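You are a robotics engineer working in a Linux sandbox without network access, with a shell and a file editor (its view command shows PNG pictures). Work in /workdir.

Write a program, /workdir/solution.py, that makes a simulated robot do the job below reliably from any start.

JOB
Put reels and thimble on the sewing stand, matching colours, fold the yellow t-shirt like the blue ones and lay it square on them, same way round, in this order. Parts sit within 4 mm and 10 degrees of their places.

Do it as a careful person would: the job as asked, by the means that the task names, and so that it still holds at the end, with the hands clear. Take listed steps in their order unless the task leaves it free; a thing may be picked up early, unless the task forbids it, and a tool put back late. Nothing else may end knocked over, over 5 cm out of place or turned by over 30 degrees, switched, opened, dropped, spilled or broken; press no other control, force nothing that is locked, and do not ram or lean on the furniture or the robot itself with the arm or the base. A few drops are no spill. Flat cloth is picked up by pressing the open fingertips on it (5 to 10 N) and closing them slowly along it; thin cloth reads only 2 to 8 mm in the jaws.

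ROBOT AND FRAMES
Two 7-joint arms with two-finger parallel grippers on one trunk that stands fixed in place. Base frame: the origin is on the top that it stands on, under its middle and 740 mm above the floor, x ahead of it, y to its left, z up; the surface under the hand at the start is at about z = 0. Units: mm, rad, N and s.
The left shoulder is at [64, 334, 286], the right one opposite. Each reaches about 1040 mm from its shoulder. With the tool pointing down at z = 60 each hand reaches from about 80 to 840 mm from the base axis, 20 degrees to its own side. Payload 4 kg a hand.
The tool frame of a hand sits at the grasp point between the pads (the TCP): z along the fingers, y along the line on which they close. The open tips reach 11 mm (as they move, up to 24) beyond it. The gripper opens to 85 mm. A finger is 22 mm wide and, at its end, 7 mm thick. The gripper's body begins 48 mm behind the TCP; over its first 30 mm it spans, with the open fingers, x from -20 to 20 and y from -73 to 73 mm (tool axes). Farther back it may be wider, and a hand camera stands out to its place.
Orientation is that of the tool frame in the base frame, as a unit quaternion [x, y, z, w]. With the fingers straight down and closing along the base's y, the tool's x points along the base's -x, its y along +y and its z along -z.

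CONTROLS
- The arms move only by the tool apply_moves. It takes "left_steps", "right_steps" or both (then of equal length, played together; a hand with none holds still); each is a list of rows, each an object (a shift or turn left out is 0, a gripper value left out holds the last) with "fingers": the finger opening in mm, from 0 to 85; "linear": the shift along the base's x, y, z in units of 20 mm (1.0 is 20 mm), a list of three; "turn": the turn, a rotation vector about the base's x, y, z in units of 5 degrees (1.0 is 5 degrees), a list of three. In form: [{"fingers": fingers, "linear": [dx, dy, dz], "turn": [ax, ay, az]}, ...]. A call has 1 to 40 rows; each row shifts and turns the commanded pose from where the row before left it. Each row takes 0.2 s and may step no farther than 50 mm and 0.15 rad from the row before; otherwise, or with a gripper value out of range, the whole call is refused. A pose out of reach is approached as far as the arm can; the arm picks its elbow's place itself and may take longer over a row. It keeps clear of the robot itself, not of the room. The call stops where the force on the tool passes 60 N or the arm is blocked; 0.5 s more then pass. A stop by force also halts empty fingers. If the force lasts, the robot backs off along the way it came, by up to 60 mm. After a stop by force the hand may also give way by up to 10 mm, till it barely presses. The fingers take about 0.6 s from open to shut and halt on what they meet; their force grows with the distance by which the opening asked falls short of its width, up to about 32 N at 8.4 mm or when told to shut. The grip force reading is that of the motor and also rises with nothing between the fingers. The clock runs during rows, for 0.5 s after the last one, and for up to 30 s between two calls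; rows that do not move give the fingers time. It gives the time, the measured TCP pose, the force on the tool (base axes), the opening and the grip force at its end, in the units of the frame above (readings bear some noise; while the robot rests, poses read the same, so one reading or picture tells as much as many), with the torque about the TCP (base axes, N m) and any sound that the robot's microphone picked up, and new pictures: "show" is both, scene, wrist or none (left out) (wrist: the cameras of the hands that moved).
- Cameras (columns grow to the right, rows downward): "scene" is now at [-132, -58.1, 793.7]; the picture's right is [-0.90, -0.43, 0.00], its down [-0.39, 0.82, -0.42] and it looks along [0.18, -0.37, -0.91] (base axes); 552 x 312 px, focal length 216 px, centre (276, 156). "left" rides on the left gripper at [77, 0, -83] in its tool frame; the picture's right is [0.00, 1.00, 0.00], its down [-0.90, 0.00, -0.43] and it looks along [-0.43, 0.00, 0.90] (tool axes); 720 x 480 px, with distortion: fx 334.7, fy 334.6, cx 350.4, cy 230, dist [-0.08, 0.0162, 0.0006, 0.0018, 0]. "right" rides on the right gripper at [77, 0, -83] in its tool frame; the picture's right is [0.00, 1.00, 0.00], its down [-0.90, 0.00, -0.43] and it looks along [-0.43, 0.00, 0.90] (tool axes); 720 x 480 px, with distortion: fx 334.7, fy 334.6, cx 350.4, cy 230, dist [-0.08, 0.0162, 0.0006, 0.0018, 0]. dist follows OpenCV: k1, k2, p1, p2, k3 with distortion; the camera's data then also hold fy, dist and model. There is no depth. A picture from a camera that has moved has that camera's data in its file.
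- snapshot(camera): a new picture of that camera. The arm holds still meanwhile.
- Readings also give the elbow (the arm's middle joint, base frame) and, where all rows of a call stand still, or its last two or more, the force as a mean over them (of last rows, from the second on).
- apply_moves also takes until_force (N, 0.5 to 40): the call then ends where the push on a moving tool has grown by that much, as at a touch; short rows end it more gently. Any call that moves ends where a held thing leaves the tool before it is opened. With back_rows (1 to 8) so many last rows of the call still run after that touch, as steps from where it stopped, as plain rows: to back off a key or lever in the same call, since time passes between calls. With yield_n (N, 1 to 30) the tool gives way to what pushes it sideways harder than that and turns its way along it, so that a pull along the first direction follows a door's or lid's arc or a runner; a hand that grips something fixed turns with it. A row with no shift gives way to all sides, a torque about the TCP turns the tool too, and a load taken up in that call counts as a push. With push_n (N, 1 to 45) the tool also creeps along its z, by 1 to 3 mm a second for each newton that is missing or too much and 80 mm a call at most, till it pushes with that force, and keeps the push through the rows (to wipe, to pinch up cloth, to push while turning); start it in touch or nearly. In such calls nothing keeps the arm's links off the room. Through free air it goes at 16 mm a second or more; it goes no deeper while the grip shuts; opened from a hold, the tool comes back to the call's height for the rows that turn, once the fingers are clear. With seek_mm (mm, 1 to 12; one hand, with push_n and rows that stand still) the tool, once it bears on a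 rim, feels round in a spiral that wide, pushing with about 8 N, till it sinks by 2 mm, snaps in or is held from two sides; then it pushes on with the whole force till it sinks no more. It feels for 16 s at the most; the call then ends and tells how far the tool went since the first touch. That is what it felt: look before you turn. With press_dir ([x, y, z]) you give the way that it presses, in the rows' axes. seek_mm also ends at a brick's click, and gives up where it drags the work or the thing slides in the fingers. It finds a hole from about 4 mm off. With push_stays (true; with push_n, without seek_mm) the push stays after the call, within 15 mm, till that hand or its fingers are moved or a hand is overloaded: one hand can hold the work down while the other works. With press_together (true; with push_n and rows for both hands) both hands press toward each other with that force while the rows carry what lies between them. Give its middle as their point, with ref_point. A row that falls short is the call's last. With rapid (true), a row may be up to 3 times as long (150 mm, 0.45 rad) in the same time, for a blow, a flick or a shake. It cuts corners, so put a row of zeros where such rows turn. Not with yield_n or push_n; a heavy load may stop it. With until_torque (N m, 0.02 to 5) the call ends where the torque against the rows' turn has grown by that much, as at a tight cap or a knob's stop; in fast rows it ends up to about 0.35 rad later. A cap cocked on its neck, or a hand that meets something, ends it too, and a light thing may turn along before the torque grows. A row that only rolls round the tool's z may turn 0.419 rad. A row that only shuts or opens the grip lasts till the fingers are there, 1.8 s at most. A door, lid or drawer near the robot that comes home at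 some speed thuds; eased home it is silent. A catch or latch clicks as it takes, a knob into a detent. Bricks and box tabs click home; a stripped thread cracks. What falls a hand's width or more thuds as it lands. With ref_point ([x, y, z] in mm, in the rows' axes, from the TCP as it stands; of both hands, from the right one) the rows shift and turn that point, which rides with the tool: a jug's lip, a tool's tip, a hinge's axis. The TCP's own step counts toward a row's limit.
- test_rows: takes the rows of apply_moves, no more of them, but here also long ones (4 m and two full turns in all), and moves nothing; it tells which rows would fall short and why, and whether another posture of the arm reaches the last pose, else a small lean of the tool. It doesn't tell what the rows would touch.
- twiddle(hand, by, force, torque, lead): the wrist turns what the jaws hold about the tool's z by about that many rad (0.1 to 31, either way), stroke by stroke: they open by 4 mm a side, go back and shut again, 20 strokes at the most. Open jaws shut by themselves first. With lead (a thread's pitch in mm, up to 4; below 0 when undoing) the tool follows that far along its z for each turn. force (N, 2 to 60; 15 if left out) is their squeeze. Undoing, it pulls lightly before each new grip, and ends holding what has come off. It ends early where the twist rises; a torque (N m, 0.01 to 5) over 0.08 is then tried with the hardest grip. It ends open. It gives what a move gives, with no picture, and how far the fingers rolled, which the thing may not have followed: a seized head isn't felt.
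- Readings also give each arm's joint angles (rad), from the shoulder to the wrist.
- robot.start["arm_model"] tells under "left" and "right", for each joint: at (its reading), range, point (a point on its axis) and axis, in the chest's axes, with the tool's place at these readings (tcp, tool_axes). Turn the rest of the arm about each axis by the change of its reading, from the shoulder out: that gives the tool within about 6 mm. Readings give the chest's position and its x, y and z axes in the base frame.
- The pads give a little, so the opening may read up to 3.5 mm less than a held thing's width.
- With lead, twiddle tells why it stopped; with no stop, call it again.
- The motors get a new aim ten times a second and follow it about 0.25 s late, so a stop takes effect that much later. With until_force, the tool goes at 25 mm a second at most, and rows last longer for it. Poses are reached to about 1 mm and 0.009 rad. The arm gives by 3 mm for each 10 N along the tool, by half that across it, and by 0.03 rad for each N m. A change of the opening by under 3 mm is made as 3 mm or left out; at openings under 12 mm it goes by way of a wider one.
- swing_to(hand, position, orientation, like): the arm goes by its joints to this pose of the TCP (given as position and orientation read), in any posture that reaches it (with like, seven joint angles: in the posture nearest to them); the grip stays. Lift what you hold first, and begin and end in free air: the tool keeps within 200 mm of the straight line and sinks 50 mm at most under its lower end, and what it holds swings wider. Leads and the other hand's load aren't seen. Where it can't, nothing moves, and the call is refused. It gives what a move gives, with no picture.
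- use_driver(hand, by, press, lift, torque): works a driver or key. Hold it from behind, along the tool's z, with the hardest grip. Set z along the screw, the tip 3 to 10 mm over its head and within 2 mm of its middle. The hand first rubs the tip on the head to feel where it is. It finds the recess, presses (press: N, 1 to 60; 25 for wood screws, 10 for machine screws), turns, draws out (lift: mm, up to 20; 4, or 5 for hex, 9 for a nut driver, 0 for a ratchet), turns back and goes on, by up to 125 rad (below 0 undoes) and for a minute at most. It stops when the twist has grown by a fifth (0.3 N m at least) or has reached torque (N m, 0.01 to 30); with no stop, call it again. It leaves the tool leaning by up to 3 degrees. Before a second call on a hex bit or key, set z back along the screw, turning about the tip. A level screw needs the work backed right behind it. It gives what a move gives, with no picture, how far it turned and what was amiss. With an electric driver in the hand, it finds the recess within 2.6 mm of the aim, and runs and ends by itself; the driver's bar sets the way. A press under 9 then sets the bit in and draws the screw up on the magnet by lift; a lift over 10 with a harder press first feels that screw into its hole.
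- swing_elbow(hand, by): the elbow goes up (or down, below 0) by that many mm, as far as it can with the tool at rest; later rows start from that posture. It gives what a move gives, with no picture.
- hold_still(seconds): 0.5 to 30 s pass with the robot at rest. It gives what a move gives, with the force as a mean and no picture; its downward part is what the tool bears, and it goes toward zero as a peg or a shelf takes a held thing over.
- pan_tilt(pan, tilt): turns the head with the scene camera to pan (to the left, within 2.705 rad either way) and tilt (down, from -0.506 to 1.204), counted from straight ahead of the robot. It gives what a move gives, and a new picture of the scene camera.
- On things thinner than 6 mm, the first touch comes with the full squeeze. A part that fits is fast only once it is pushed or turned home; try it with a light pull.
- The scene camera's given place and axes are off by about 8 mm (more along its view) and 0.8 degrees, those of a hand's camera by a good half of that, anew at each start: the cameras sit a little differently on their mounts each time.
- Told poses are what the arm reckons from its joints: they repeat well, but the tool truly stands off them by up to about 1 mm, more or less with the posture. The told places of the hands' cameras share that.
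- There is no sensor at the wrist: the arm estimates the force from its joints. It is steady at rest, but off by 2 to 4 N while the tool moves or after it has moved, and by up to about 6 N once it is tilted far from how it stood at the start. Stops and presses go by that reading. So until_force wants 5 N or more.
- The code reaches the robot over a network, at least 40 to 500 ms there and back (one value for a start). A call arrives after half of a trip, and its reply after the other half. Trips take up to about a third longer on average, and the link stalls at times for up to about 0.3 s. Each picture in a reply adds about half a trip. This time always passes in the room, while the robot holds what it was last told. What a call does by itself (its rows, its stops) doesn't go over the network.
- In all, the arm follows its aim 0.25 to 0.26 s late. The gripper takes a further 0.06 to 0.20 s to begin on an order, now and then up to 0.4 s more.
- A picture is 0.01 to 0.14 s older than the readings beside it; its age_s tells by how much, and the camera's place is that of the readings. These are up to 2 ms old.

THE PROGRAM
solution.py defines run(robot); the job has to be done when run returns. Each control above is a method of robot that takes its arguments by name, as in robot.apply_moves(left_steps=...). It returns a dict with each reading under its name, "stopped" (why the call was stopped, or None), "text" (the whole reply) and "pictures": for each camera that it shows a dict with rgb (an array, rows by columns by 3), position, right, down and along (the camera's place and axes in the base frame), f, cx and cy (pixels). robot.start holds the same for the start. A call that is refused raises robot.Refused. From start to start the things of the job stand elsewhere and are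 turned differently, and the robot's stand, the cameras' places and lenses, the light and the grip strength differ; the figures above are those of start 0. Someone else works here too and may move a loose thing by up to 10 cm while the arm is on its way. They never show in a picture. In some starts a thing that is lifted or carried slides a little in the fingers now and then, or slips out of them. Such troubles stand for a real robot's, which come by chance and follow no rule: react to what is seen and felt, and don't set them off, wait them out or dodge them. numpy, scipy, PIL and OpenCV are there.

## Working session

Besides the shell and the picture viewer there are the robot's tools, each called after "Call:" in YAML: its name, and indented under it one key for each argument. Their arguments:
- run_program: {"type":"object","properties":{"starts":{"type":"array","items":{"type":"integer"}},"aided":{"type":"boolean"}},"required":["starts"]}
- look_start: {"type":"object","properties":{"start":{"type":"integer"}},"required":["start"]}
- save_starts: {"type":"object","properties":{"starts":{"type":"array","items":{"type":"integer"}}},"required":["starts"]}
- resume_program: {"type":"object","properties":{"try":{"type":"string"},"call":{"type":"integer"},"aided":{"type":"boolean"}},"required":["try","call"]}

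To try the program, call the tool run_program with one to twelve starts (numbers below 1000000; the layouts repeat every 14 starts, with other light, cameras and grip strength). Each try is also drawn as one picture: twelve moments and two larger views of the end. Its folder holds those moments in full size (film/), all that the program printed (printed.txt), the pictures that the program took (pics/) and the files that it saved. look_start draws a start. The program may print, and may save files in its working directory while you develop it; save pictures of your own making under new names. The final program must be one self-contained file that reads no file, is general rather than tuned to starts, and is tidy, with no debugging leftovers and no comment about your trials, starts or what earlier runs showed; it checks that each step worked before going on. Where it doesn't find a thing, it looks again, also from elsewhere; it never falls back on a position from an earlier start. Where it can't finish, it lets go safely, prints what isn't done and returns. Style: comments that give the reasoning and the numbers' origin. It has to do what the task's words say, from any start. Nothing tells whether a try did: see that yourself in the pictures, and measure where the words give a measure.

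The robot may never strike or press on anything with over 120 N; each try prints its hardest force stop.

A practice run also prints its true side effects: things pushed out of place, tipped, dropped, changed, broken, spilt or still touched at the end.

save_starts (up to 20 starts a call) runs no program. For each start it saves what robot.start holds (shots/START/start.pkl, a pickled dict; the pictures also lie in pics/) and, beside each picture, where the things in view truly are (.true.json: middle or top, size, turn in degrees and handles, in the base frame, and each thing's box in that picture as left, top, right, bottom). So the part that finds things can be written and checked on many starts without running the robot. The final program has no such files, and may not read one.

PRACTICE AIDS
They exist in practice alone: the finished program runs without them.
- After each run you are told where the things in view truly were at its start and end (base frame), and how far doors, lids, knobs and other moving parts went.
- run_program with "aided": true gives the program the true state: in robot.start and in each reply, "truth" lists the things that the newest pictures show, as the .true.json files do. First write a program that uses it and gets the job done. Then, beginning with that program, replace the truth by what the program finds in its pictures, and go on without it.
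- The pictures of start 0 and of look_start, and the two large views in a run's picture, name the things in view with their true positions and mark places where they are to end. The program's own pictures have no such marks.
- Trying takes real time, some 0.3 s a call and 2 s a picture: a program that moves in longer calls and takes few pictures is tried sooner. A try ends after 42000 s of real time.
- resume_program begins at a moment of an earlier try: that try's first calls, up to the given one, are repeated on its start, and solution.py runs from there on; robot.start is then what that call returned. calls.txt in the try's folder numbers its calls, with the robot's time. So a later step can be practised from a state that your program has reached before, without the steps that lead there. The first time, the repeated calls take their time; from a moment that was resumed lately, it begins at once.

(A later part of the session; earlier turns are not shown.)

View /workdir/pics/m.png

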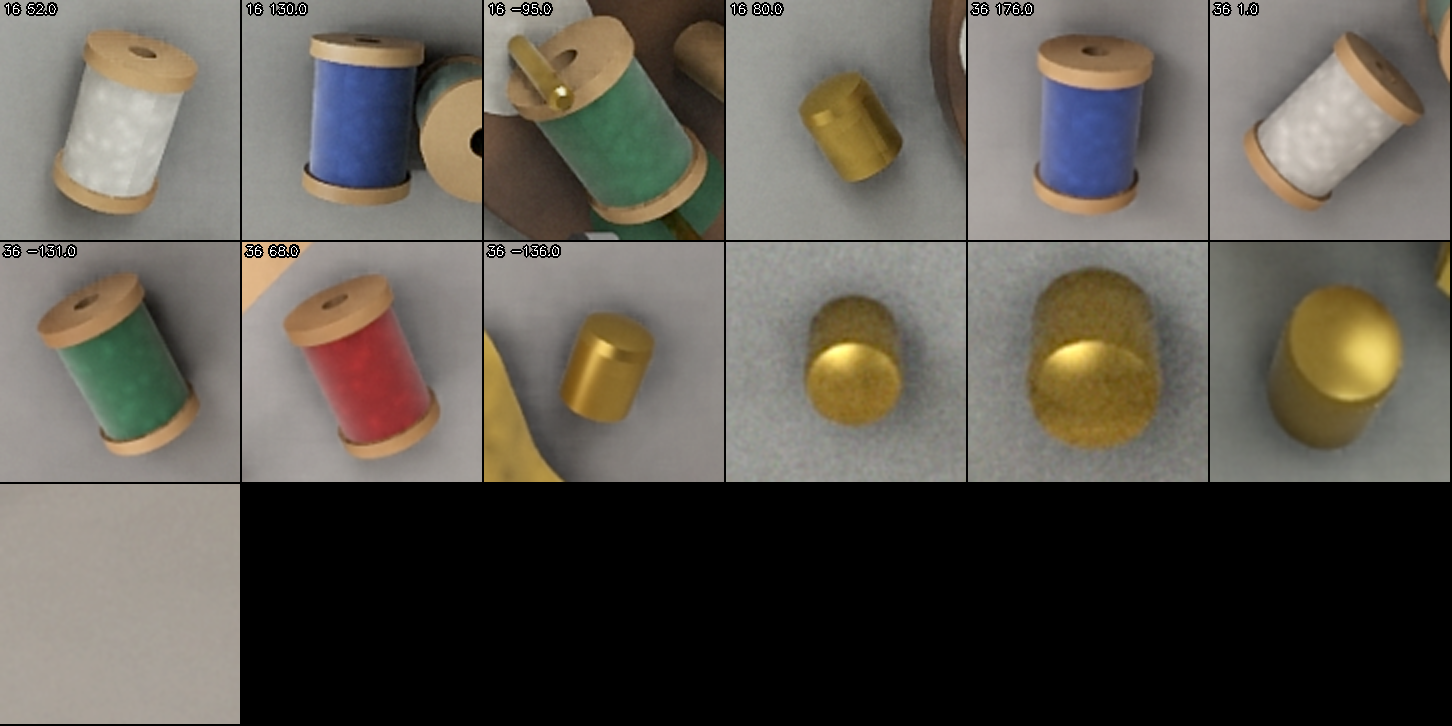

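```bash
cd /workdir && ls && wc -l src/*.py exp/*.py tools/*.py && cat src/a_base.py src/b_motion.py
```

```text
__pycache__
exp
pics
runs
shots
solution.py
src
start0
tools
    94 src/a_base.py
   330 src/b_motion.py
   220 src/c_camera.py
   196 src/d_find.py
    72 src/e_scene.py
    64 src/f_parts.py
    47 src/z_dev.py
    20 exp/common.py
    19 exp/e1.py
    20 exp/e2.py
    42 exp/e3.py
    36 exp/e4.py
    50 exp/e5.py
    52 exp/e6.py
   148 exp/e7.py
   149 exp/e8.py
   142 exp/olddev.py
    44 exp/r1.py
    14 exp/s1.py
     4 tools/dry.py
    61 tools/fake.py
    14 tools/lib.py
    23 tools/mont.py
    54 tools/ortho.py
  1915 total
from collections import namedtuple
from copy import copy

import cv2
import numpy as np
from scipy import ndimage
from scipy.optimize import least_squares, linear_sum_assignment
from scipy.spatial import cKDTree
from scipy.spatial.transform import Rotation as Rot

HANDS = ("left", "right")
OTHER = {"left": "right", "right": "left"}
SIDE = {"left": 1, "right": -1}
X, Y, UP = np.eye(3)


class Trouble(Exception):
    """A step did not work out; the caller looks again and starts it anew."""


# ---------------------------------------------------------------- geometry

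def vec(*values):
    return np.array(values, float)


def norm(v):
    return np.linalg.norm(v, axis=-1)


def unit(v):
    v = np.asarray(v, float)
    return v / (norm(v)[..., None] + 1e-12)


def at(p, z=0.0):
    """The point over or under p at height z."""
    return vec(p[0], p[1], z)


def wrap(angle):
    return (angle + np.pi) % (2 * np.pi) - np.pi


def bearing(v):
    return np.arctan2(v[1], v[0])


def toward(angle):
    return vec(np.cos(angle), np.sin(angle), 0)


def turn(axis, angle):
    return Rot.from_rotvec(unit(axis) * angle).as_matrix()


def turn_between(first, second):
    """Rotation vector, in base axes, that takes one orientation to another."""
    return Rot.from_matrix(second @ first.T).as_rotvec()


def tool_axes(fingers, camera):
    """Orientation with the fingers along one direction and the camera to the side of another."""
    z = unit(fingers)
    x = unit(camera - z * (z @ camera))
    return np.stack([x, np.cross(z, x), z], 1)


def ring(radius, z=0.0, count=12):
    angles = np.arange(count) * 2 * np.pi / count
    return np.stack([radius * np.cos(angles), radius * np.sin(angles), np.full(count, z, float)], 1)


def combinations(*ranges):
    """One row for each way to take a value from every range."""
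    return np.stack(np.meshgrid(*ranges, indexing="ij"), -1).reshape(-1, len(ranges)).astype(float)


def placed(points, poses):
    """The points of a thing that stands at (x, y, yaw); for many poses, one set for each."""
    points, poses = np.asarray(points, float), np.asarray(poses, float)
    x, y, yaw = (poses[..., k].reshape(poses.shape[:-1] + (1,) * (points.ndim - 1)) for k in range(3))
    u, v, w = np.moveaxis(points, -1, 0)
    return np.stack([x + u * np.cos(yaw) - v * np.sin(yaw), y + u * np.sin(yaw) + v * np.cos(yaw), w + 0 * x], -1)


def climb(score, start, spans, rounds=4):
    """The best of ever finer grids about `start`, and its score."""
    steps = combinations(*[(0, -0.5, 0.5, -1, 1) if span else (0,) for span in spans]) * spans
    for k in range(rounds):
        trials = start + steps * 0.45 ** k
        values = score(trials)
        start = trials[values.argmax()]
    return start, values.max()


# ---------------------------------------------------------------- the arms

TIP = 24.0          # shut fingertips reach this far beyond the TCP (data sheet)
BITE = 17.0         # pinched cloth sits this far beyond the TCP, just inside the tips

# A waypoint: the point `reach` mm along the fingers goes to p.  R is the wished
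# orientation; `firm` weighs it about the tool's x, y and z, so that a hand that
# is far out or close to its own base may lean where the step allows it.
Key = namedtuple("Key", "p R fingers firm reach", defaults=(None, None, (1, 1, 1), 0.0))
EXACT = (40, 40, 40)


def finger_reach(opening):
    """How far the tips stand beyond the TCP: they swing on an arc, from 24 mm shut to 11 mm open."""
    return TIP - 13.0 * (opening / 85.0) ** 2.5


class Arm:
    """Kinematics from robot.start["arm_model"], with balls for the arm's bulk."""

    # (link, height in the upright arm above the shoulder, radius), sized from pictures of the arm
    LINK_BALLS = ((1, 105, 50), (1, 210, 48), (2, 315, 48), (2, 421, 58),
                  (3, 525, 46), (3, 630, 42), (4, 735, 48), (5, 810, 42))
    # (x, y, z in the tool frame, radius): flange, its sensor head, gripper body,
    # knuckles, hand camera and, last, the fingers
    TOOL_BALLS = ((0, 0, -165, 44), (55, 25, -165, 24), (55, -25, -165, 24), (-35, 0, -125, 30),
                  (0, 0, -100, 42), (0, 42, -62, 24), (0, -42, -62, 24), (82, 0, -93, 28),
                  (0, 0, -25, 24), (0, 0, 8, 15))

    def __init__(self, hand, model, chest):
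        self.side = SIDE[hand]
        self.limits = np.array(model["range"], float)
        self.rest = np.array(model["at"], float)
        self.points = np.array(model["point"]) + chest
        self.cross = np.array([np.cross(np.eye(3), a) for a in unit(model["axis"])])
        self.tcp = np.array(model["tcp"]) + chest
        self.axes = Rot.from_matrix(np.array(model["tool_axes"]).T).as_matrix()
        self.shoulder = at(self.points[0], self.points[1, 2])
        R, t = (a[0] for a in self._links(np.zeros((1, 7))))
        self.link = np.array([b[0] for b in self.LINK_BALLS] + [6] * len(self.TOOL_BALLS))
        self.radius = np.array([b[-1] for b in self.LINK_BALLS + self.TOOL_BALLS], float)
        self.centres = np.array([R[k].T @ (self.shoulder + h * UP - t[k]) for k, h, _ in self.LINK_BALLS]
                                + [self.tcp + self.axes @ b[:3] for b in self.TOOL_BALLS])

    def _links(self, Q):
        angle = (Q - self.rest)[:, :, None, None]
        R = np.eye(3) + np.sin(angle) * self.cross + (1 - np.cos(angle)) * (self.cross @ self.cross)
        t = self.points[..., None] - R @ self.points[..., None]
        for k in range(1, 7):
            t[:, k] = R[:, k - 1] @ t[:, k] + t[:, k - 1]
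            R[:, k] = R[:, k - 1] @ R[:, k]
        return R, t[..., 0]

    def poses(self, Q):
        """TCP, tool axes and ball centres for each row of joint angles."""
        R, t = self._links(Q)
        balls = (R[:, self.link] @ self.centres[..., None])[..., 0] + t[:, self.link]
        return R[:, 6] @ self.tcp + t[:, 6], R[:, 6] @ self.axes, balls

    def pose(self, q):
        return tuple(a[0] for a in self.poses(q[None]))

    def elbow_up(self, tcp, R):
        """Closed-form posture with the elbow on top; it ignores the links' 12 mm offsets."""
        upper, fore, hand = (norm(a - b) for a, b in ((self.points[3], self.points[1]),
                                                      (self.points[5], self.points[3]),
                                                      (self.tcp, self.points[5])))
        wrist = tcp - hand * R[:, 2] - self.shoulder
        bend = np.arccos(np.clip((wrist @ wrist - upper ** 2 - fore ** 2) / (2 * upper * fore), -0.8, 0.9))
        lift = (np.arctan2(norm(wrist[:2]), wrist[2])
                - np.arctan2(fore * np.sin(bend), upper + fore * np.cos(bend)))
        W = turn(Y, -lift - bend) @ turn(UP, -bearing(wrist)) @ R * (-1, -1, 1)
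        q = vec(-self.side * bearing(wrist), lift, 0, bend, self.side * np.arctan2(W[1, 2], W[0, 2]),
                np.arccos(np.clip(W[2, 2], -1, 1)), self.side * np.arctan2(W[2, 1], -W[2, 0]))
        return np.clip(q, *self.limits.T)


class Room:
    """What the arms keep off: the top, upright cylinders on it, and walls."""

    def __init__(self, arms):
        # x, y, radius, height: the head's mast with its bracket, and the arms' feet
        self.fixed = [(0, 0, 35, 900), (35, 0, 45, 120)] + [(*a.shoulder[:2], 55, 340) for a in arms]
        self.things = {}
        self.low, self.high = vec(-2000, -2000), vec(2000, 2000)

    def gap(self, points):
        posts = np.array(self.fixed + [c for group in self.things.values() for c in group], float)
        out = norm(points[..., None, :2] - posts[:, :2]) - posts[:, 2]
        over = points[..., None, 2] - posts[:, 3]
        gap = np.hypot(np.maximum(out, 0), np.maximum(over, 0)) + np.minimum(np.maximum(out, over), 0)
        walls = np.minimum(points[..., :2] - self.low, self.high - points[..., :2])
        return np.minimum(gap.min(-1), walls.min(-1))


class Body:
    """The robot's newest readings, and moves through waypoints for one hand or both."""

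    CLEARANCE = 14.0
    # Kept from each joint's ends, because the robot places the elbow a little
    # differently from this model.  The upper arm stays off the vertical, the
    # elbow off the stretched arm, and the wrist bends one way only.
    SPARE = np.array([(0.3, 0.3), (2.42, 0.3), (0.5, 0.5), (0.35, 0.1), (0.3, 0.3), (2.4, 0.1), (0.2, 0.2)])

    def __init__(self, robot):
        self.robot = robot
        self.state = dict(robot.start)
        chest = vec(*self.state["chest position"])
        self.arm = {h: Arm(h, self.state["arm_model"][h], chest) for h in HANDS}
        self.room = Room(self.arm.values())

    def call(self, control, **arguments):
        reply = getattr(self.robot, control)(**arguments)
        self.state.update(reply)
        return reply

    def position(self, hand, reach=0.0):
        return vec(*self.state[hand + "_position"]) + reach * self.axes(hand)[:, 2]

    def axes(self, hand):
        return Rot.from_quat(self.state[hand + "_orientation"]).as_matrix()

    def joints(self, hand):
        return vec(*self.state[hand + "_joint angles"])

    def opening(self, hand):
        return self.state[hand + "_grip_width"]

    def force(self, hand):
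        return vec(*self.state[hand + "_ft_force"])

    def _strain(self, hand, Q, key, other):
        """Weighted misfits of the postures Q for a waypoint; `other` holds the other arm's balls."""
        arm = self.arm[hand]
        tcp, R, balls = arm.poses(Q)
        twist = Rot.from_matrix(key.R.T @ R).as_rotvec()
        low, high = arm.limits[:, 0] + self.SPARE[:, 0], arm.limits[:, 1] - self.SPARE[:, 1]
        gap = self.room.gap(balls)
        gap[:, :-2] = np.minimum(gap[:, :-2], balls[:, :-2, 2] + 6)
        gap[:, [0, -2, -1]] = np.inf  # the arm is joined to its foot, and the fingers are meant to touch
        tool = slice(len(arm.LINK_BALLS), None)
        own = norm(balls[:, tool, None] - balls[:, None, :3]) - arm.radius[:3]
        gap[:, tool] = np.minimum(gap[:, tool], own.min(-1))
        crowding = [np.maximum(self.CLEARANCE + arm.radius - gap, 0)]
        if other is not None:
            apart = (norm(balls[:, :, None] - other) - arm.radius).min(-1)
            crowding.append(np.maximum(self.CLEARANCE + 10 + arm.radius - apart, 0))
        return np.hstack([0.5 * (tcp + key.reach * R[:, :, 2] - key.p), twist * key.firm,
                          30 * (np.maximum(Q - high, 0) + np.minimum(Q - low, 0)),
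                          1.5 * Q[:, 2:3] * (0.25 + np.abs(np.sin(Q[:, 1:2]))), 0.12 * np.hstack(crowding)])

    def _settle(self, hand, q, key, other, rounds):
        """Damped Gauss-Newton steps on the strain; gives the posture and its cost."""
        probe = np.vstack([np.zeros(7), 1e-4 * np.eye(7)])
        shares = vec(0, 0.1, 0.3, 0.6, 1)[:, None]
        for _ in range(rounds):
            strain = self._strain(hand, q + probe, key, other)
            slope = (strain[1:] - strain[0]) / 1e-4
            step = -np.linalg.solve(slope @ slope.T + 0.02 * np.eye(7), slope @ strain[0])
            trials = q + shares * step * min(1, 0.4 / (np.abs(step).max() + 1e-9))
            # The position weighs so much that each trial is first pulled back onto it.
            tcp, R, _ = self.arm[hand].poses(trials)
            aim = strain[0, :3] + (trials - q) @ slope[:, :3]
            trials += (aim - 0.5 * (tcp + key.reach * R[:, :, 2] - key.p)) @ np.linalg.pinv(slope[:, :3], 0.02)
            costs = (self._strain(hand, trials, key, other) ** 2).sum(1)
            q, cost = trials[costs.argmin()], costs.min()
            if costs[0] - cost < 1e-4:
                break
        return q, cost

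    def posture(self, hand, key, near=None, other=None, rounds=20):
        """The best posture for a waypoint and its cost: about the square of the lean it needs, in rad."""
        seeds = [self.arm[hand].elbow_up(key.p - key.reach * key.R[:, 2], key.R)]
        if near is not None and np.abs(near - seeds[0]).max() > 0.7:
            seeds.append(near)
        found = [self._settle(hand, q, key, other, rounds) for q in seeds]
        travel = [0 if near is None else 0.01 * norm(q - near) ** 2 for q, _ in found]
        return found[np.argmin([cost + way for (_, cost), way in zip(found, travel)])]

    def balls(self, hand, q=None):
        return self.arm[hand].pose(self.joints(hand) if q is None else q)[2]

    def _postures(self, starts, keys):
        """Postures of both arms at a waypoint for each hand that moves, and what they cost."""
        ends, costs = dict(starts), {}
        for h in keys:
            ends[h] = self.posture(h, keys[h], starts[h])[0]
        for h in list(keys) * len(keys):
            ends[h], costs[h] = self._settle(h, ends[h], keys[h], self.balls(OTHER[h], ends[OTHER[h]]), 6)
        return ends, sum(costs.values())

    def effort(self, ways):
        """How awkward a plan is.  Beyond its first waypoint the wrist must not have to unwind."""
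        postures, total = {h: self.joints(h) for h in HANDS}, 0.0
        for index, keys in enumerate(zip(*ways.values())):
            ends, cost = self._postures(postures, dict(zip(ways, keys)))
            travel = max(np.abs(ends[h] - postures[h]).max() for h in ways)
            total += cost + 0.01 * travel ** 2 + 50 * (index > 0 and travel > np.pi)
            total += 0.003 * sum(ends[h][6] ** 2 for h in ways)
            postures = ends
        return total

    def _leg(self, starts, keys, step):
        """Postures, row by row, on the straight way from the postures `starts` to a waypoint for each hand."""
        ends = self._postures(starts, keys)[0]
        ways, count = {}, 1
        for h, key in keys.items():
            tcp, R, _ = self.arm[h].pose(starts[h])
            p, spin = tcp + key.reach * R[:, 2], turn_between(R, self.arm[h].pose(ends[h])[1])
            # The shortest turn may run the wrist into its stop; then the joints show the way.
            halfway = self.arm[h].pose((starts[h] + ends[h]) / 2)[1]
            by_joints = norm(turn_between(turn(spin, norm(spin) / 2) @ R, halfway)) > 0.5
            ways[h] = p, R, spin, by_joints
            angle = np.abs(ends[h] - starts[h]).max() if by_joints else norm(spin)
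            count = int(max(count, np.ceil(norm(key.p - p) / step), np.ceil(angle / 0.13)))
        now, track = dict(starts), []
        for share in np.arange(1, count + 1) / count:
            for h, (p, R, spin, by_joints) in ways.items():
                wish = (self.arm[h].pose(starts[h] + share * (ends[h] - starts[h]))[1] if by_joints
                        else turn(spin, share * norm(spin)) @ R)
                key = keys[h]._replace(p=p + share * (keys[h].p - p), R=wish, firm=np.maximum(keys[h].firm, 3))
                now[h] = self._settle(h, now[h] + (ends[h] - starts[h]) / count, key,
                                      self.balls(OTHER[h], now[OTHER[h]]), 3)[0]
            track.append(dict(now))
        return track

    def rows(self, ways, step=45.0):
        """Rows for apply_moves that take each hand through its list of waypoints."""
        postures = {h: self.joints(h) for h in HANDS}
        last = {h: (self.position(h), self.axes(h)) for h in ways}
        rows = {h: [] for h in ways}
        for keys in zip(*ways.values()):
            keys = {h: k if k.R is not None else k._replace(R=last[h][1]) for h, k in zip(ways, keys)}
            origin = {h: last[h][0] + k.reach * last[h][1][:, 2] for h, k in keys.items()}
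            track = self._leg(postures, keys, step)
            for index, postures in enumerate(track):
                steps = {}
                for h, key in keys.items():
                    R = self.arm[h].pose(postures[h])[1]
                    if index == len(track) - 1 and norm(turn_between(R, key.R)) < 0.01:
                        R = key.R
                    tcp = origin[h] + (index + 1) / len(track) * (key.p - origin[h]) - key.reach * R[:, 2]
                    steps[h] = tcp - last[h][0], turn_between(last[h][1], R)
                    last[h] = tcp, R
                # A row may step 50 mm and 0.15 rad, in units of 20 mm and 5 degrees.
                parts = int(max(max(norm(s) / 49.5, norm(w) / 0.149) for s, w in steps.values())) + 1
                for h, (shift, spin) in steps.items():
                    row = {"linear": (shift / parts / 20).tolist(), "turn": (np.degrees(spin) / parts / 5).tolist()}
                    if keys[h].fingers is not None:
                        row["fingers"] = float(keys[h].fingers)
                    rows[h] += [row] * parts
        return rows

    def play(self, rows, **options):
        """Runs rows, 40 to a call; a stop that was not asked for is a trouble."""
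        for first in range(0, len(next(iter(rows.values()))), 40):
            reply = self.call("apply_moves", **{h + "_steps": r[first:first + 40] for h, r in rows.items()},
                              **options)
            if reply["stopped"]:
                if "until_force" not in options and "push_n" not in options:
                    raise Trouble(reply["stopped"])
                break
        return reply

    def raise_elbow(self, hand):
        """Rows let the elbow drift sideways, while the plans count on it being on top."""
        if abs(self.joints(hand)[2]) > 0.55:
            self.call("swing_elbow", hand=hand, by=150)

    def move(self, ways, step=45.0, **options):
        ways = {h: [way] if isinstance(way, Key) else way for h, way in ways.items()}
        for h in ways:
            self.raise_elbow(h)
        reply = self.play(self.rows(ways, step), **options)
        for h, way in ways.items():
            if not options and norm(self.position(h, way[-1].reach) - way[-1].p) > 25:
                raise Trouble(f"the {h} hand did not get where it should")
        return reply

    def _snags(self, hand, way):
        """How deep, summed over the rows of a way, the arm and what it holds would cut into anything."""
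        arm, postures, depth = self.arm[hand], {h: self.joints(h) for h in HANDS}, 0.0
        other = self.balls(OTHER[hand])
        for key in way:
            for postures in self._leg(postures, {hand: key}, 45.0):
                balls = self.balls(hand, postures[hand])
                gap = np.minimum(self.room.gap(balls), (norm(balls[:, None] - other) - arm.radius).min(1))
                depth += np.maximum(arm.radius + 6 - gap, 0)[1:].max()
        return depth

    def travel(self, hand, *keys, **options):
        """A move that goes round whatever stands in the straight way to its first waypoint."""
        here, goal = self.position(hand), keys[0].p
        halfway = self.arm[hand].pose((self.joints(hand) + self.posture(hand, keys[0])[0]) / 2)
        aside, best = unit(np.cross(UP, goal - here)), ([], self._snags(hand, keys[:1]))
        vias = [at(halfway[0], max(here[2], goal[2])), at(halfway[0], 380)]
        for via in vias + [(here + goal) / 2 + d * aside + 40 * UP for d in (110, -110, 240, -240)]:
            if best[1] > 0:
                detour = [Key(via, halfway[1], keys[0].fingers)]
                best = min(best, (detour, self._snags(hand, detour + [keys[0]])), key=lambda way: way[1])
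        return self.move({hand: best[0] + list(keys)}, **options)

    def make_way(self, hand, keys):
        """Takes the other arm out of the room that this one needs at these waypoints."""
        other, radius = OTHER[hand], self.arm[hand].radius
        needed = np.array([self.balls(hand, self.posture(hand, key)[0]) for key in keys])

        def gap(q):
            return (norm(needed[:, :, None] - self.balls(other, q)) - radius - radius[:, None]).min()

        if gap(None) < 110:
            outward = [toward(SIDE[other] * a) for a in (-0.3, 0.1, 0.5, 0.9)]
            rests = [Key(at(self.arm[other].shoulder + r * u, z), tool_axes(-UP, u))
                     for u in outward for r, z in ((300, 450), (450, 380))]
            costs = [cost + max(130 - gap(q), 0) / 100 + 0.01 * norm(q - self.joints(other))
                     for q, cost in (self.posture(other, rest, other=self.balls(hand)) for rest in rests)]
            self.travel(other, rests[np.argmin(costs)])

    def shift(self, shifts, step=45.0, fingers=None, **options):
        """A straight move of each hand by its own vector, without a turn."""
        count = int(max(norm(s) for s in shifts.values()) / step) + 1
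        grip = {} if fingers is None else {"fingers": float(fingers)}
        return self.play({h: [{"linear": (s / count / 20).tolist(), **grip}] * count
                          for h, s in shifts.items()}, **options)

    def grip(self, hands, *openings):
        """Takes the fingers through the openings given, a row for each."""
        return self.play({h: [{"fingers": float(w)} for w in openings] for h in hands})
```

```bash
cd /workdir && cat src/c_camera.py
```

```text
# ---------------------------------------------------------------- cameras

# What a pixel shows, as bits so that a test can allow several; 0 is a hidden pixel.
GREY, DARK, WOOD, BROWN, RED, GREEN, BLUE, YELLOW = (1 << k for k in range(8))
ANY = 255


def kinds(colour):
    """Sorts colours by limits that lie midway between those of the things of the job."""
    red, green, light = np.moveaxis(colour, -1, 0)
    woody = (red > 0.09) & (red + green > 0.24)
    yellow = (green - 1.5 * red > 0.24) & (red > -0.05) & (green > 0.3)  # cloth and brass: less red than wood
    return np.uint8(np.select(
        [green < -0.22, red - green > 0.3, yellow, (red < -0.12) & (green > 0.02),
         woody & (light > -0.25), woody, light < -0.6],
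        [BLUE, RED, YELLOW, GREEN, WOOD, BROWN, DARK], GREY))


def sample(image, uv):
    """Bilinear samples of a picture at an array of (column, row) pairs."""
    grid = np.float32(uv).reshape(len(uv), -1, 2)
    values = cv2.remap(image, grid, None, cv2.INTER_LINEAR, borderMode=cv2.BORDER_REPLICATE)
    return values.reshape(uv.shape[:-1] + image.shape[2:])


def outline(corners, spacing, closed=True):
    """Evenly spread points along a polygon, and the direction of the edge at each."""
    corners = np.asarray(corners, float)
    points, directions = [], []
    for a, b in zip(corners, np.roll(corners, -1, 0) if closed else corners[1:]):
        count = max(int(round(norm(b - a) / spacing)), 1)
        points += [a + (b - a) * (k + 0.5) / count for k in range(count)]
        directions += [unit(b - a)] * count
    return np.array(points), np.array(directions)


class View:
    """A picture with its camera's pose and lens."""

    def __init__(self, picture):
        self.rgb = np.float32(picture["rgb"])
        self.eye = vec(*picture["position"])
        self.R = Rot.from_matrix(np.array([picture[k] for k in ("right", "down", "along")]).T).as_matrix()
        self.focal = vec(picture["f"], picture.get("fy", picture["f"]))
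        self.centre = vec(picture["cx"], picture["cy"])
        self.dist = vec(*picture.get("dist", [0] * 5))
        # Colours are kept as log(R/G), log(G/B) and log brightness, each taken
        # against the picture's grey parts: that removes colour cast and exposure.
        logs = np.log(cv2.GaussianBlur(self.rgb, (0, 0), 0.8) + 4)
        self.colour = np.dstack([logs[..., 0] - logs[..., 1], logs[..., 1] - logs[..., 2], logs.max(2)])
        some = self.colour[::4, ::4].reshape(-1, 3)
        grey = some[(np.abs(some[:, :2]).max(1) < 0.25) & (some[:, 2] > np.percentile(some[:, 2], 30))]
        self.colour -= np.median(grey, 0) if len(grey) > 200 else np.float32([0, 0, 4.9])
        self.kinds = np.pad(kinds(self.colour)[3:-3, 3:-3], 3)

    def corrected(self, fix):
        """The same picture from a camera that is shifted by fix[:3] and turned by fix[3:] in its own axes."""
        view = copy(self)
        view.eye = self.eye + self.R @ fix[:3]
        view.R = self.R @ Rot.from_rotvec(fix[3:]).as_matrix()
        return view

    def _bend(self, xy):
        k1, k2, p1, p2, k3 = self.dist
        x, y = xy[..., 0], xy[..., 1]
        r = np.minimum(x * x + y * y, 4)  # the polynomial only holds inside the picture
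        radial = r * (k1 + r * (k2 + r * k3))
        return np.stack([x * radial + 2 * p1 * x * y + p2 * (r + 2 * x * x),
                         y * radial + 2 * p2 * x * y + p1 * (r + 2 * y * y)], -1)

    def project(self, points):
        local = (points - self.eye) @ self.R
        xy = np.clip(local[..., :2] / np.maximum(local[..., 2:], 1e-3), -8, 8)
        return (xy + self._bend(xy)) * self.focal + self.centre

    def rays(self, uv):
        xy = bent = (np.asarray(uv, float) - self.centre) / self.focal
        for _ in range(6):
            xy = bent - self._bend(xy)
        return unit(np.concatenate([xy, np.ones_like(xy[..., :1])], -1) @ self.R.T)

    def ground(self, uv, z=0.0):
        """The points at height z that these pixels show."""
        rays = self.rays(uv)
        return self.eye + rays * (z - self.eye[2]) / np.minimum(rays[..., 2:], -0.05)

    def shows(self, uv):
        """The kind of each pixel."""
        height, width = self.kinds.shape
        return self.kinds[np.clip(np.int32(uv[..., 1] + 0.5), 0, height - 1),
                          np.clip(np.int32(uv[..., 0] + 0.5), 0, width - 1)]

    def cover(self, corners):
        """Hides what lies behind a convex thing."""
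        ahead = corners[(corners - self.eye) @ self.R[:, 2] > 5]
        if len(ahead) > 2:
            cv2.fillConvexPoly(self.kinds, cv2.convexHull(np.int32(self.project(ahead))), 0)

    def hide(self, centres, radii):
        """Hides what lies behind a chain of balls."""
        depth = (centres - self.eye) @ self.R[:, 2]
        ring = np.array([toward(a) for a in np.arange(0, 6.2, 0.5)])
        for k in range(len(centres) - 1):
            if depth[k:k + 2].min() > 40:
                rims = [c + r * ring @ tool_axes(c - self.eye, self.R[:, 0]).T
                        for c, r in zip(centres[k:k + 2], radii[k:k + 2])]
                self.cover(np.vstack(rims))


# A hand camera is off by about 4.5 mm and 0.45 degrees (data sheet).
MOUNT_ERROR = vec(4.5, 4.5, 6, 0.008, 0.008, 0.008)
# Edges of one wide-open finger in the tool frame, each running so that the lighter
# side is on the same hand.  The finger is 22 mm wide and 7 mm thick, stands
# 42.5 mm off the axis and ends 11 mm beyond the TCP.  The first three edges frame
# its light flank beside 2 mm of rubber; the others are the rubber's outline.
PAD_EDGES = (((10.3, 49.8, -0.6), (10.3, 49.8, -24.6)), ((10.3, 49, -25.6), (10.3, 45, -25.6)),
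             ((10.3, 44.55, -24.6), (10.3, 44.55, 7.4)),
             ((6.3, 42.5, 10.4), (-6.7, 42.5, 10.4)), ((-11, 42.7, 4.4), (-11, 42.7, -24.6)))


def mount_fix(view, light, tcp, R):
    """How a hand camera truly sits, from where the dark pads are in `light`, its mean log picture."""
    share = np.linspace(0, 1, 10)[:, None]
    edges = np.array([vec(*a) + share * (vec(*b) - a) for a, b in PAD_EDGES])
    pads = [tcp + (edges * (1, side, 1)) @ R.T for side in (1, -1)]
    fix = np.zeros(6)
    for span, step in ((42, 1.0), (4, 0.25), (1.5, 0.125)):
        shifts = np.mgrid[-span:span + step:step, -span:span + step:step].reshape(2, -1).T[:, None]
        found = []
        for side, pad in zip((1, -1), pads):
            uv = view.corrected(fix).project(pad)
            outward = (side * unit(np.gradient(uv, axis=1))[..., ::-1] * (-1, 1)).reshape(-1, 2)
            spots = uv.reshape(-1, 2) + shifts
            contrast = sample(light, spots + 1.2 * outward) - sample(light, spots - 1.2 * outward)
            best = (contrast / np.sqrt(np.abs(contrast) + 0.05)).sum(1).argmax()
            found.append(spots[best].mean(0))

        def misfit(x):
            shown = [view.corrected(x * MOUNT_ERROR).project(pad).mean((0, 1)) for pad in pads]
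            return np.append((np.array(shown) - found) / 0.4, x)

        fix = least_squares(misfit, fix / MOUNT_ERROR).x * MOUNT_ERROR
    return fix


class Eyes:
    """Takes pictures, corrects the hand cameras' poses and masks the robot itself."""

    def __init__(self, body):
        self.body = body
        self.lights = {h: [] for h in HANDS}
        self.fix = {h: np.zeros(6) for h in HANDS}
        self.leaflet = np.zeros((0, 3))
        for hand in HANDS:
            self.view(hand, body.state["pictures"][hand])

    def look(self, camera):
        return self.view(camera, self.body.call("snapshot", camera=camera)["pictures"][camera])

    def view(self, camera, picture):
        body, view = self.body, View(picture)
        if camera in HANDS:
            tcp, R, half = body.position(camera), body.axes(camera), body.opening(camera) / 2
            if half > 42 and len(self.lights[camera]) < 6:
                # In the mean of several pictures the background blurs and the pads stay sharp.
                self.lights[camera].append(view.colour[..., 2])
                self.fix[camera] = mount_fix(view, np.mean(self.lights[camera], 0), tcp, R)
            view = view.corrected(self.fix[camera])
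            for side in (1, -1):
                finger = np.array([(0, half + 4, finger_reach(2 * half) - 6), (0, half + 7, -22),
                                   (0, half + 10, -40), (0, 50, -70), (0, 0, -75)])
                view.hide(tcp + (finger * (1, side, 1)) @ R.T, (13, 15, 20, 30, 36))
            view.kinds[430:] = 0
        for hand, arm in body.arm.items():
            balls = body.balls(hand)
            chain = [0, 3, 6] if hand == camera else [0, 3, 6, 8, 12, 15, 13, 14, 16, 17]
            view.hide(np.vstack([at(arm.shoulder, 30), arm.shoulder, balls[chain]]),
                      np.append((50, 55), arm.radius[chain] + 12))
        view.hide(np.array([(25, 0, 40), (20, 0, 110), (0, 0, 200), (0, 0, 450), (0, 0, 650)]), (62, 58, 34, 34, 34))
        view.cover(self.leaflet)
        return view


class Plan:
    """A view from straight above, put together from pictures, of what lies at one height."""

    def __init__(self, views, middle, half, cell=2.0, z=4.0):
        self.cell, self.z = cell, z
        self.corner = middle[:2] - half
        counts = np.int_(2 * np.broadcast_to(half, 2) / cell)
        self.points = self.world(np.mgrid[:counts[0], :counts[1]].T)
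        self.colour = np.zeros(self.points.shape, np.float32)
        best = np.zeros(self.points.shape[:2])
        for view in views:
            uv = view.project(self.points)
            sharpness = view.focal[0] * (view.eye[2] - z) ** 2 / norm(self.points - view.eye) ** 3
            sharpness *= view.shows(uv) > 0
            self.colour[sharpness > best] = sample(view.colour, uv)[sharpness > best]
            best = np.maximum(best, sharpness)
        self.kinds = kinds(self.colour) * (best > 0)

    def world(self, cells):
        xy = self.corner + self.cell * np.asarray(cells, float)
        return np.concatenate([xy, np.full_like(xy[..., :1], self.z)], -1)

    def cells(self, points):
        return (points[..., :2] - self.corner) / self.cell

    def patch(self, mask):
        """The largest connected part of a mask, without holes."""
        labels, count = ndimage.label(ndimage.binary_opening(mask))
        if not count:
            return labels > 0
        return ndimage.binary_fill_holes(labels == np.bincount(labels[labels > 0]).argmax())

    def contour(self, mask):
        found = cv2.findContours(np.uint8(mask), cv2.RETR_EXTERNAL, cv2.CHAIN_APPROX_NONE)[0]
        return self.world(max(found, key=len)[:, 0])
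```

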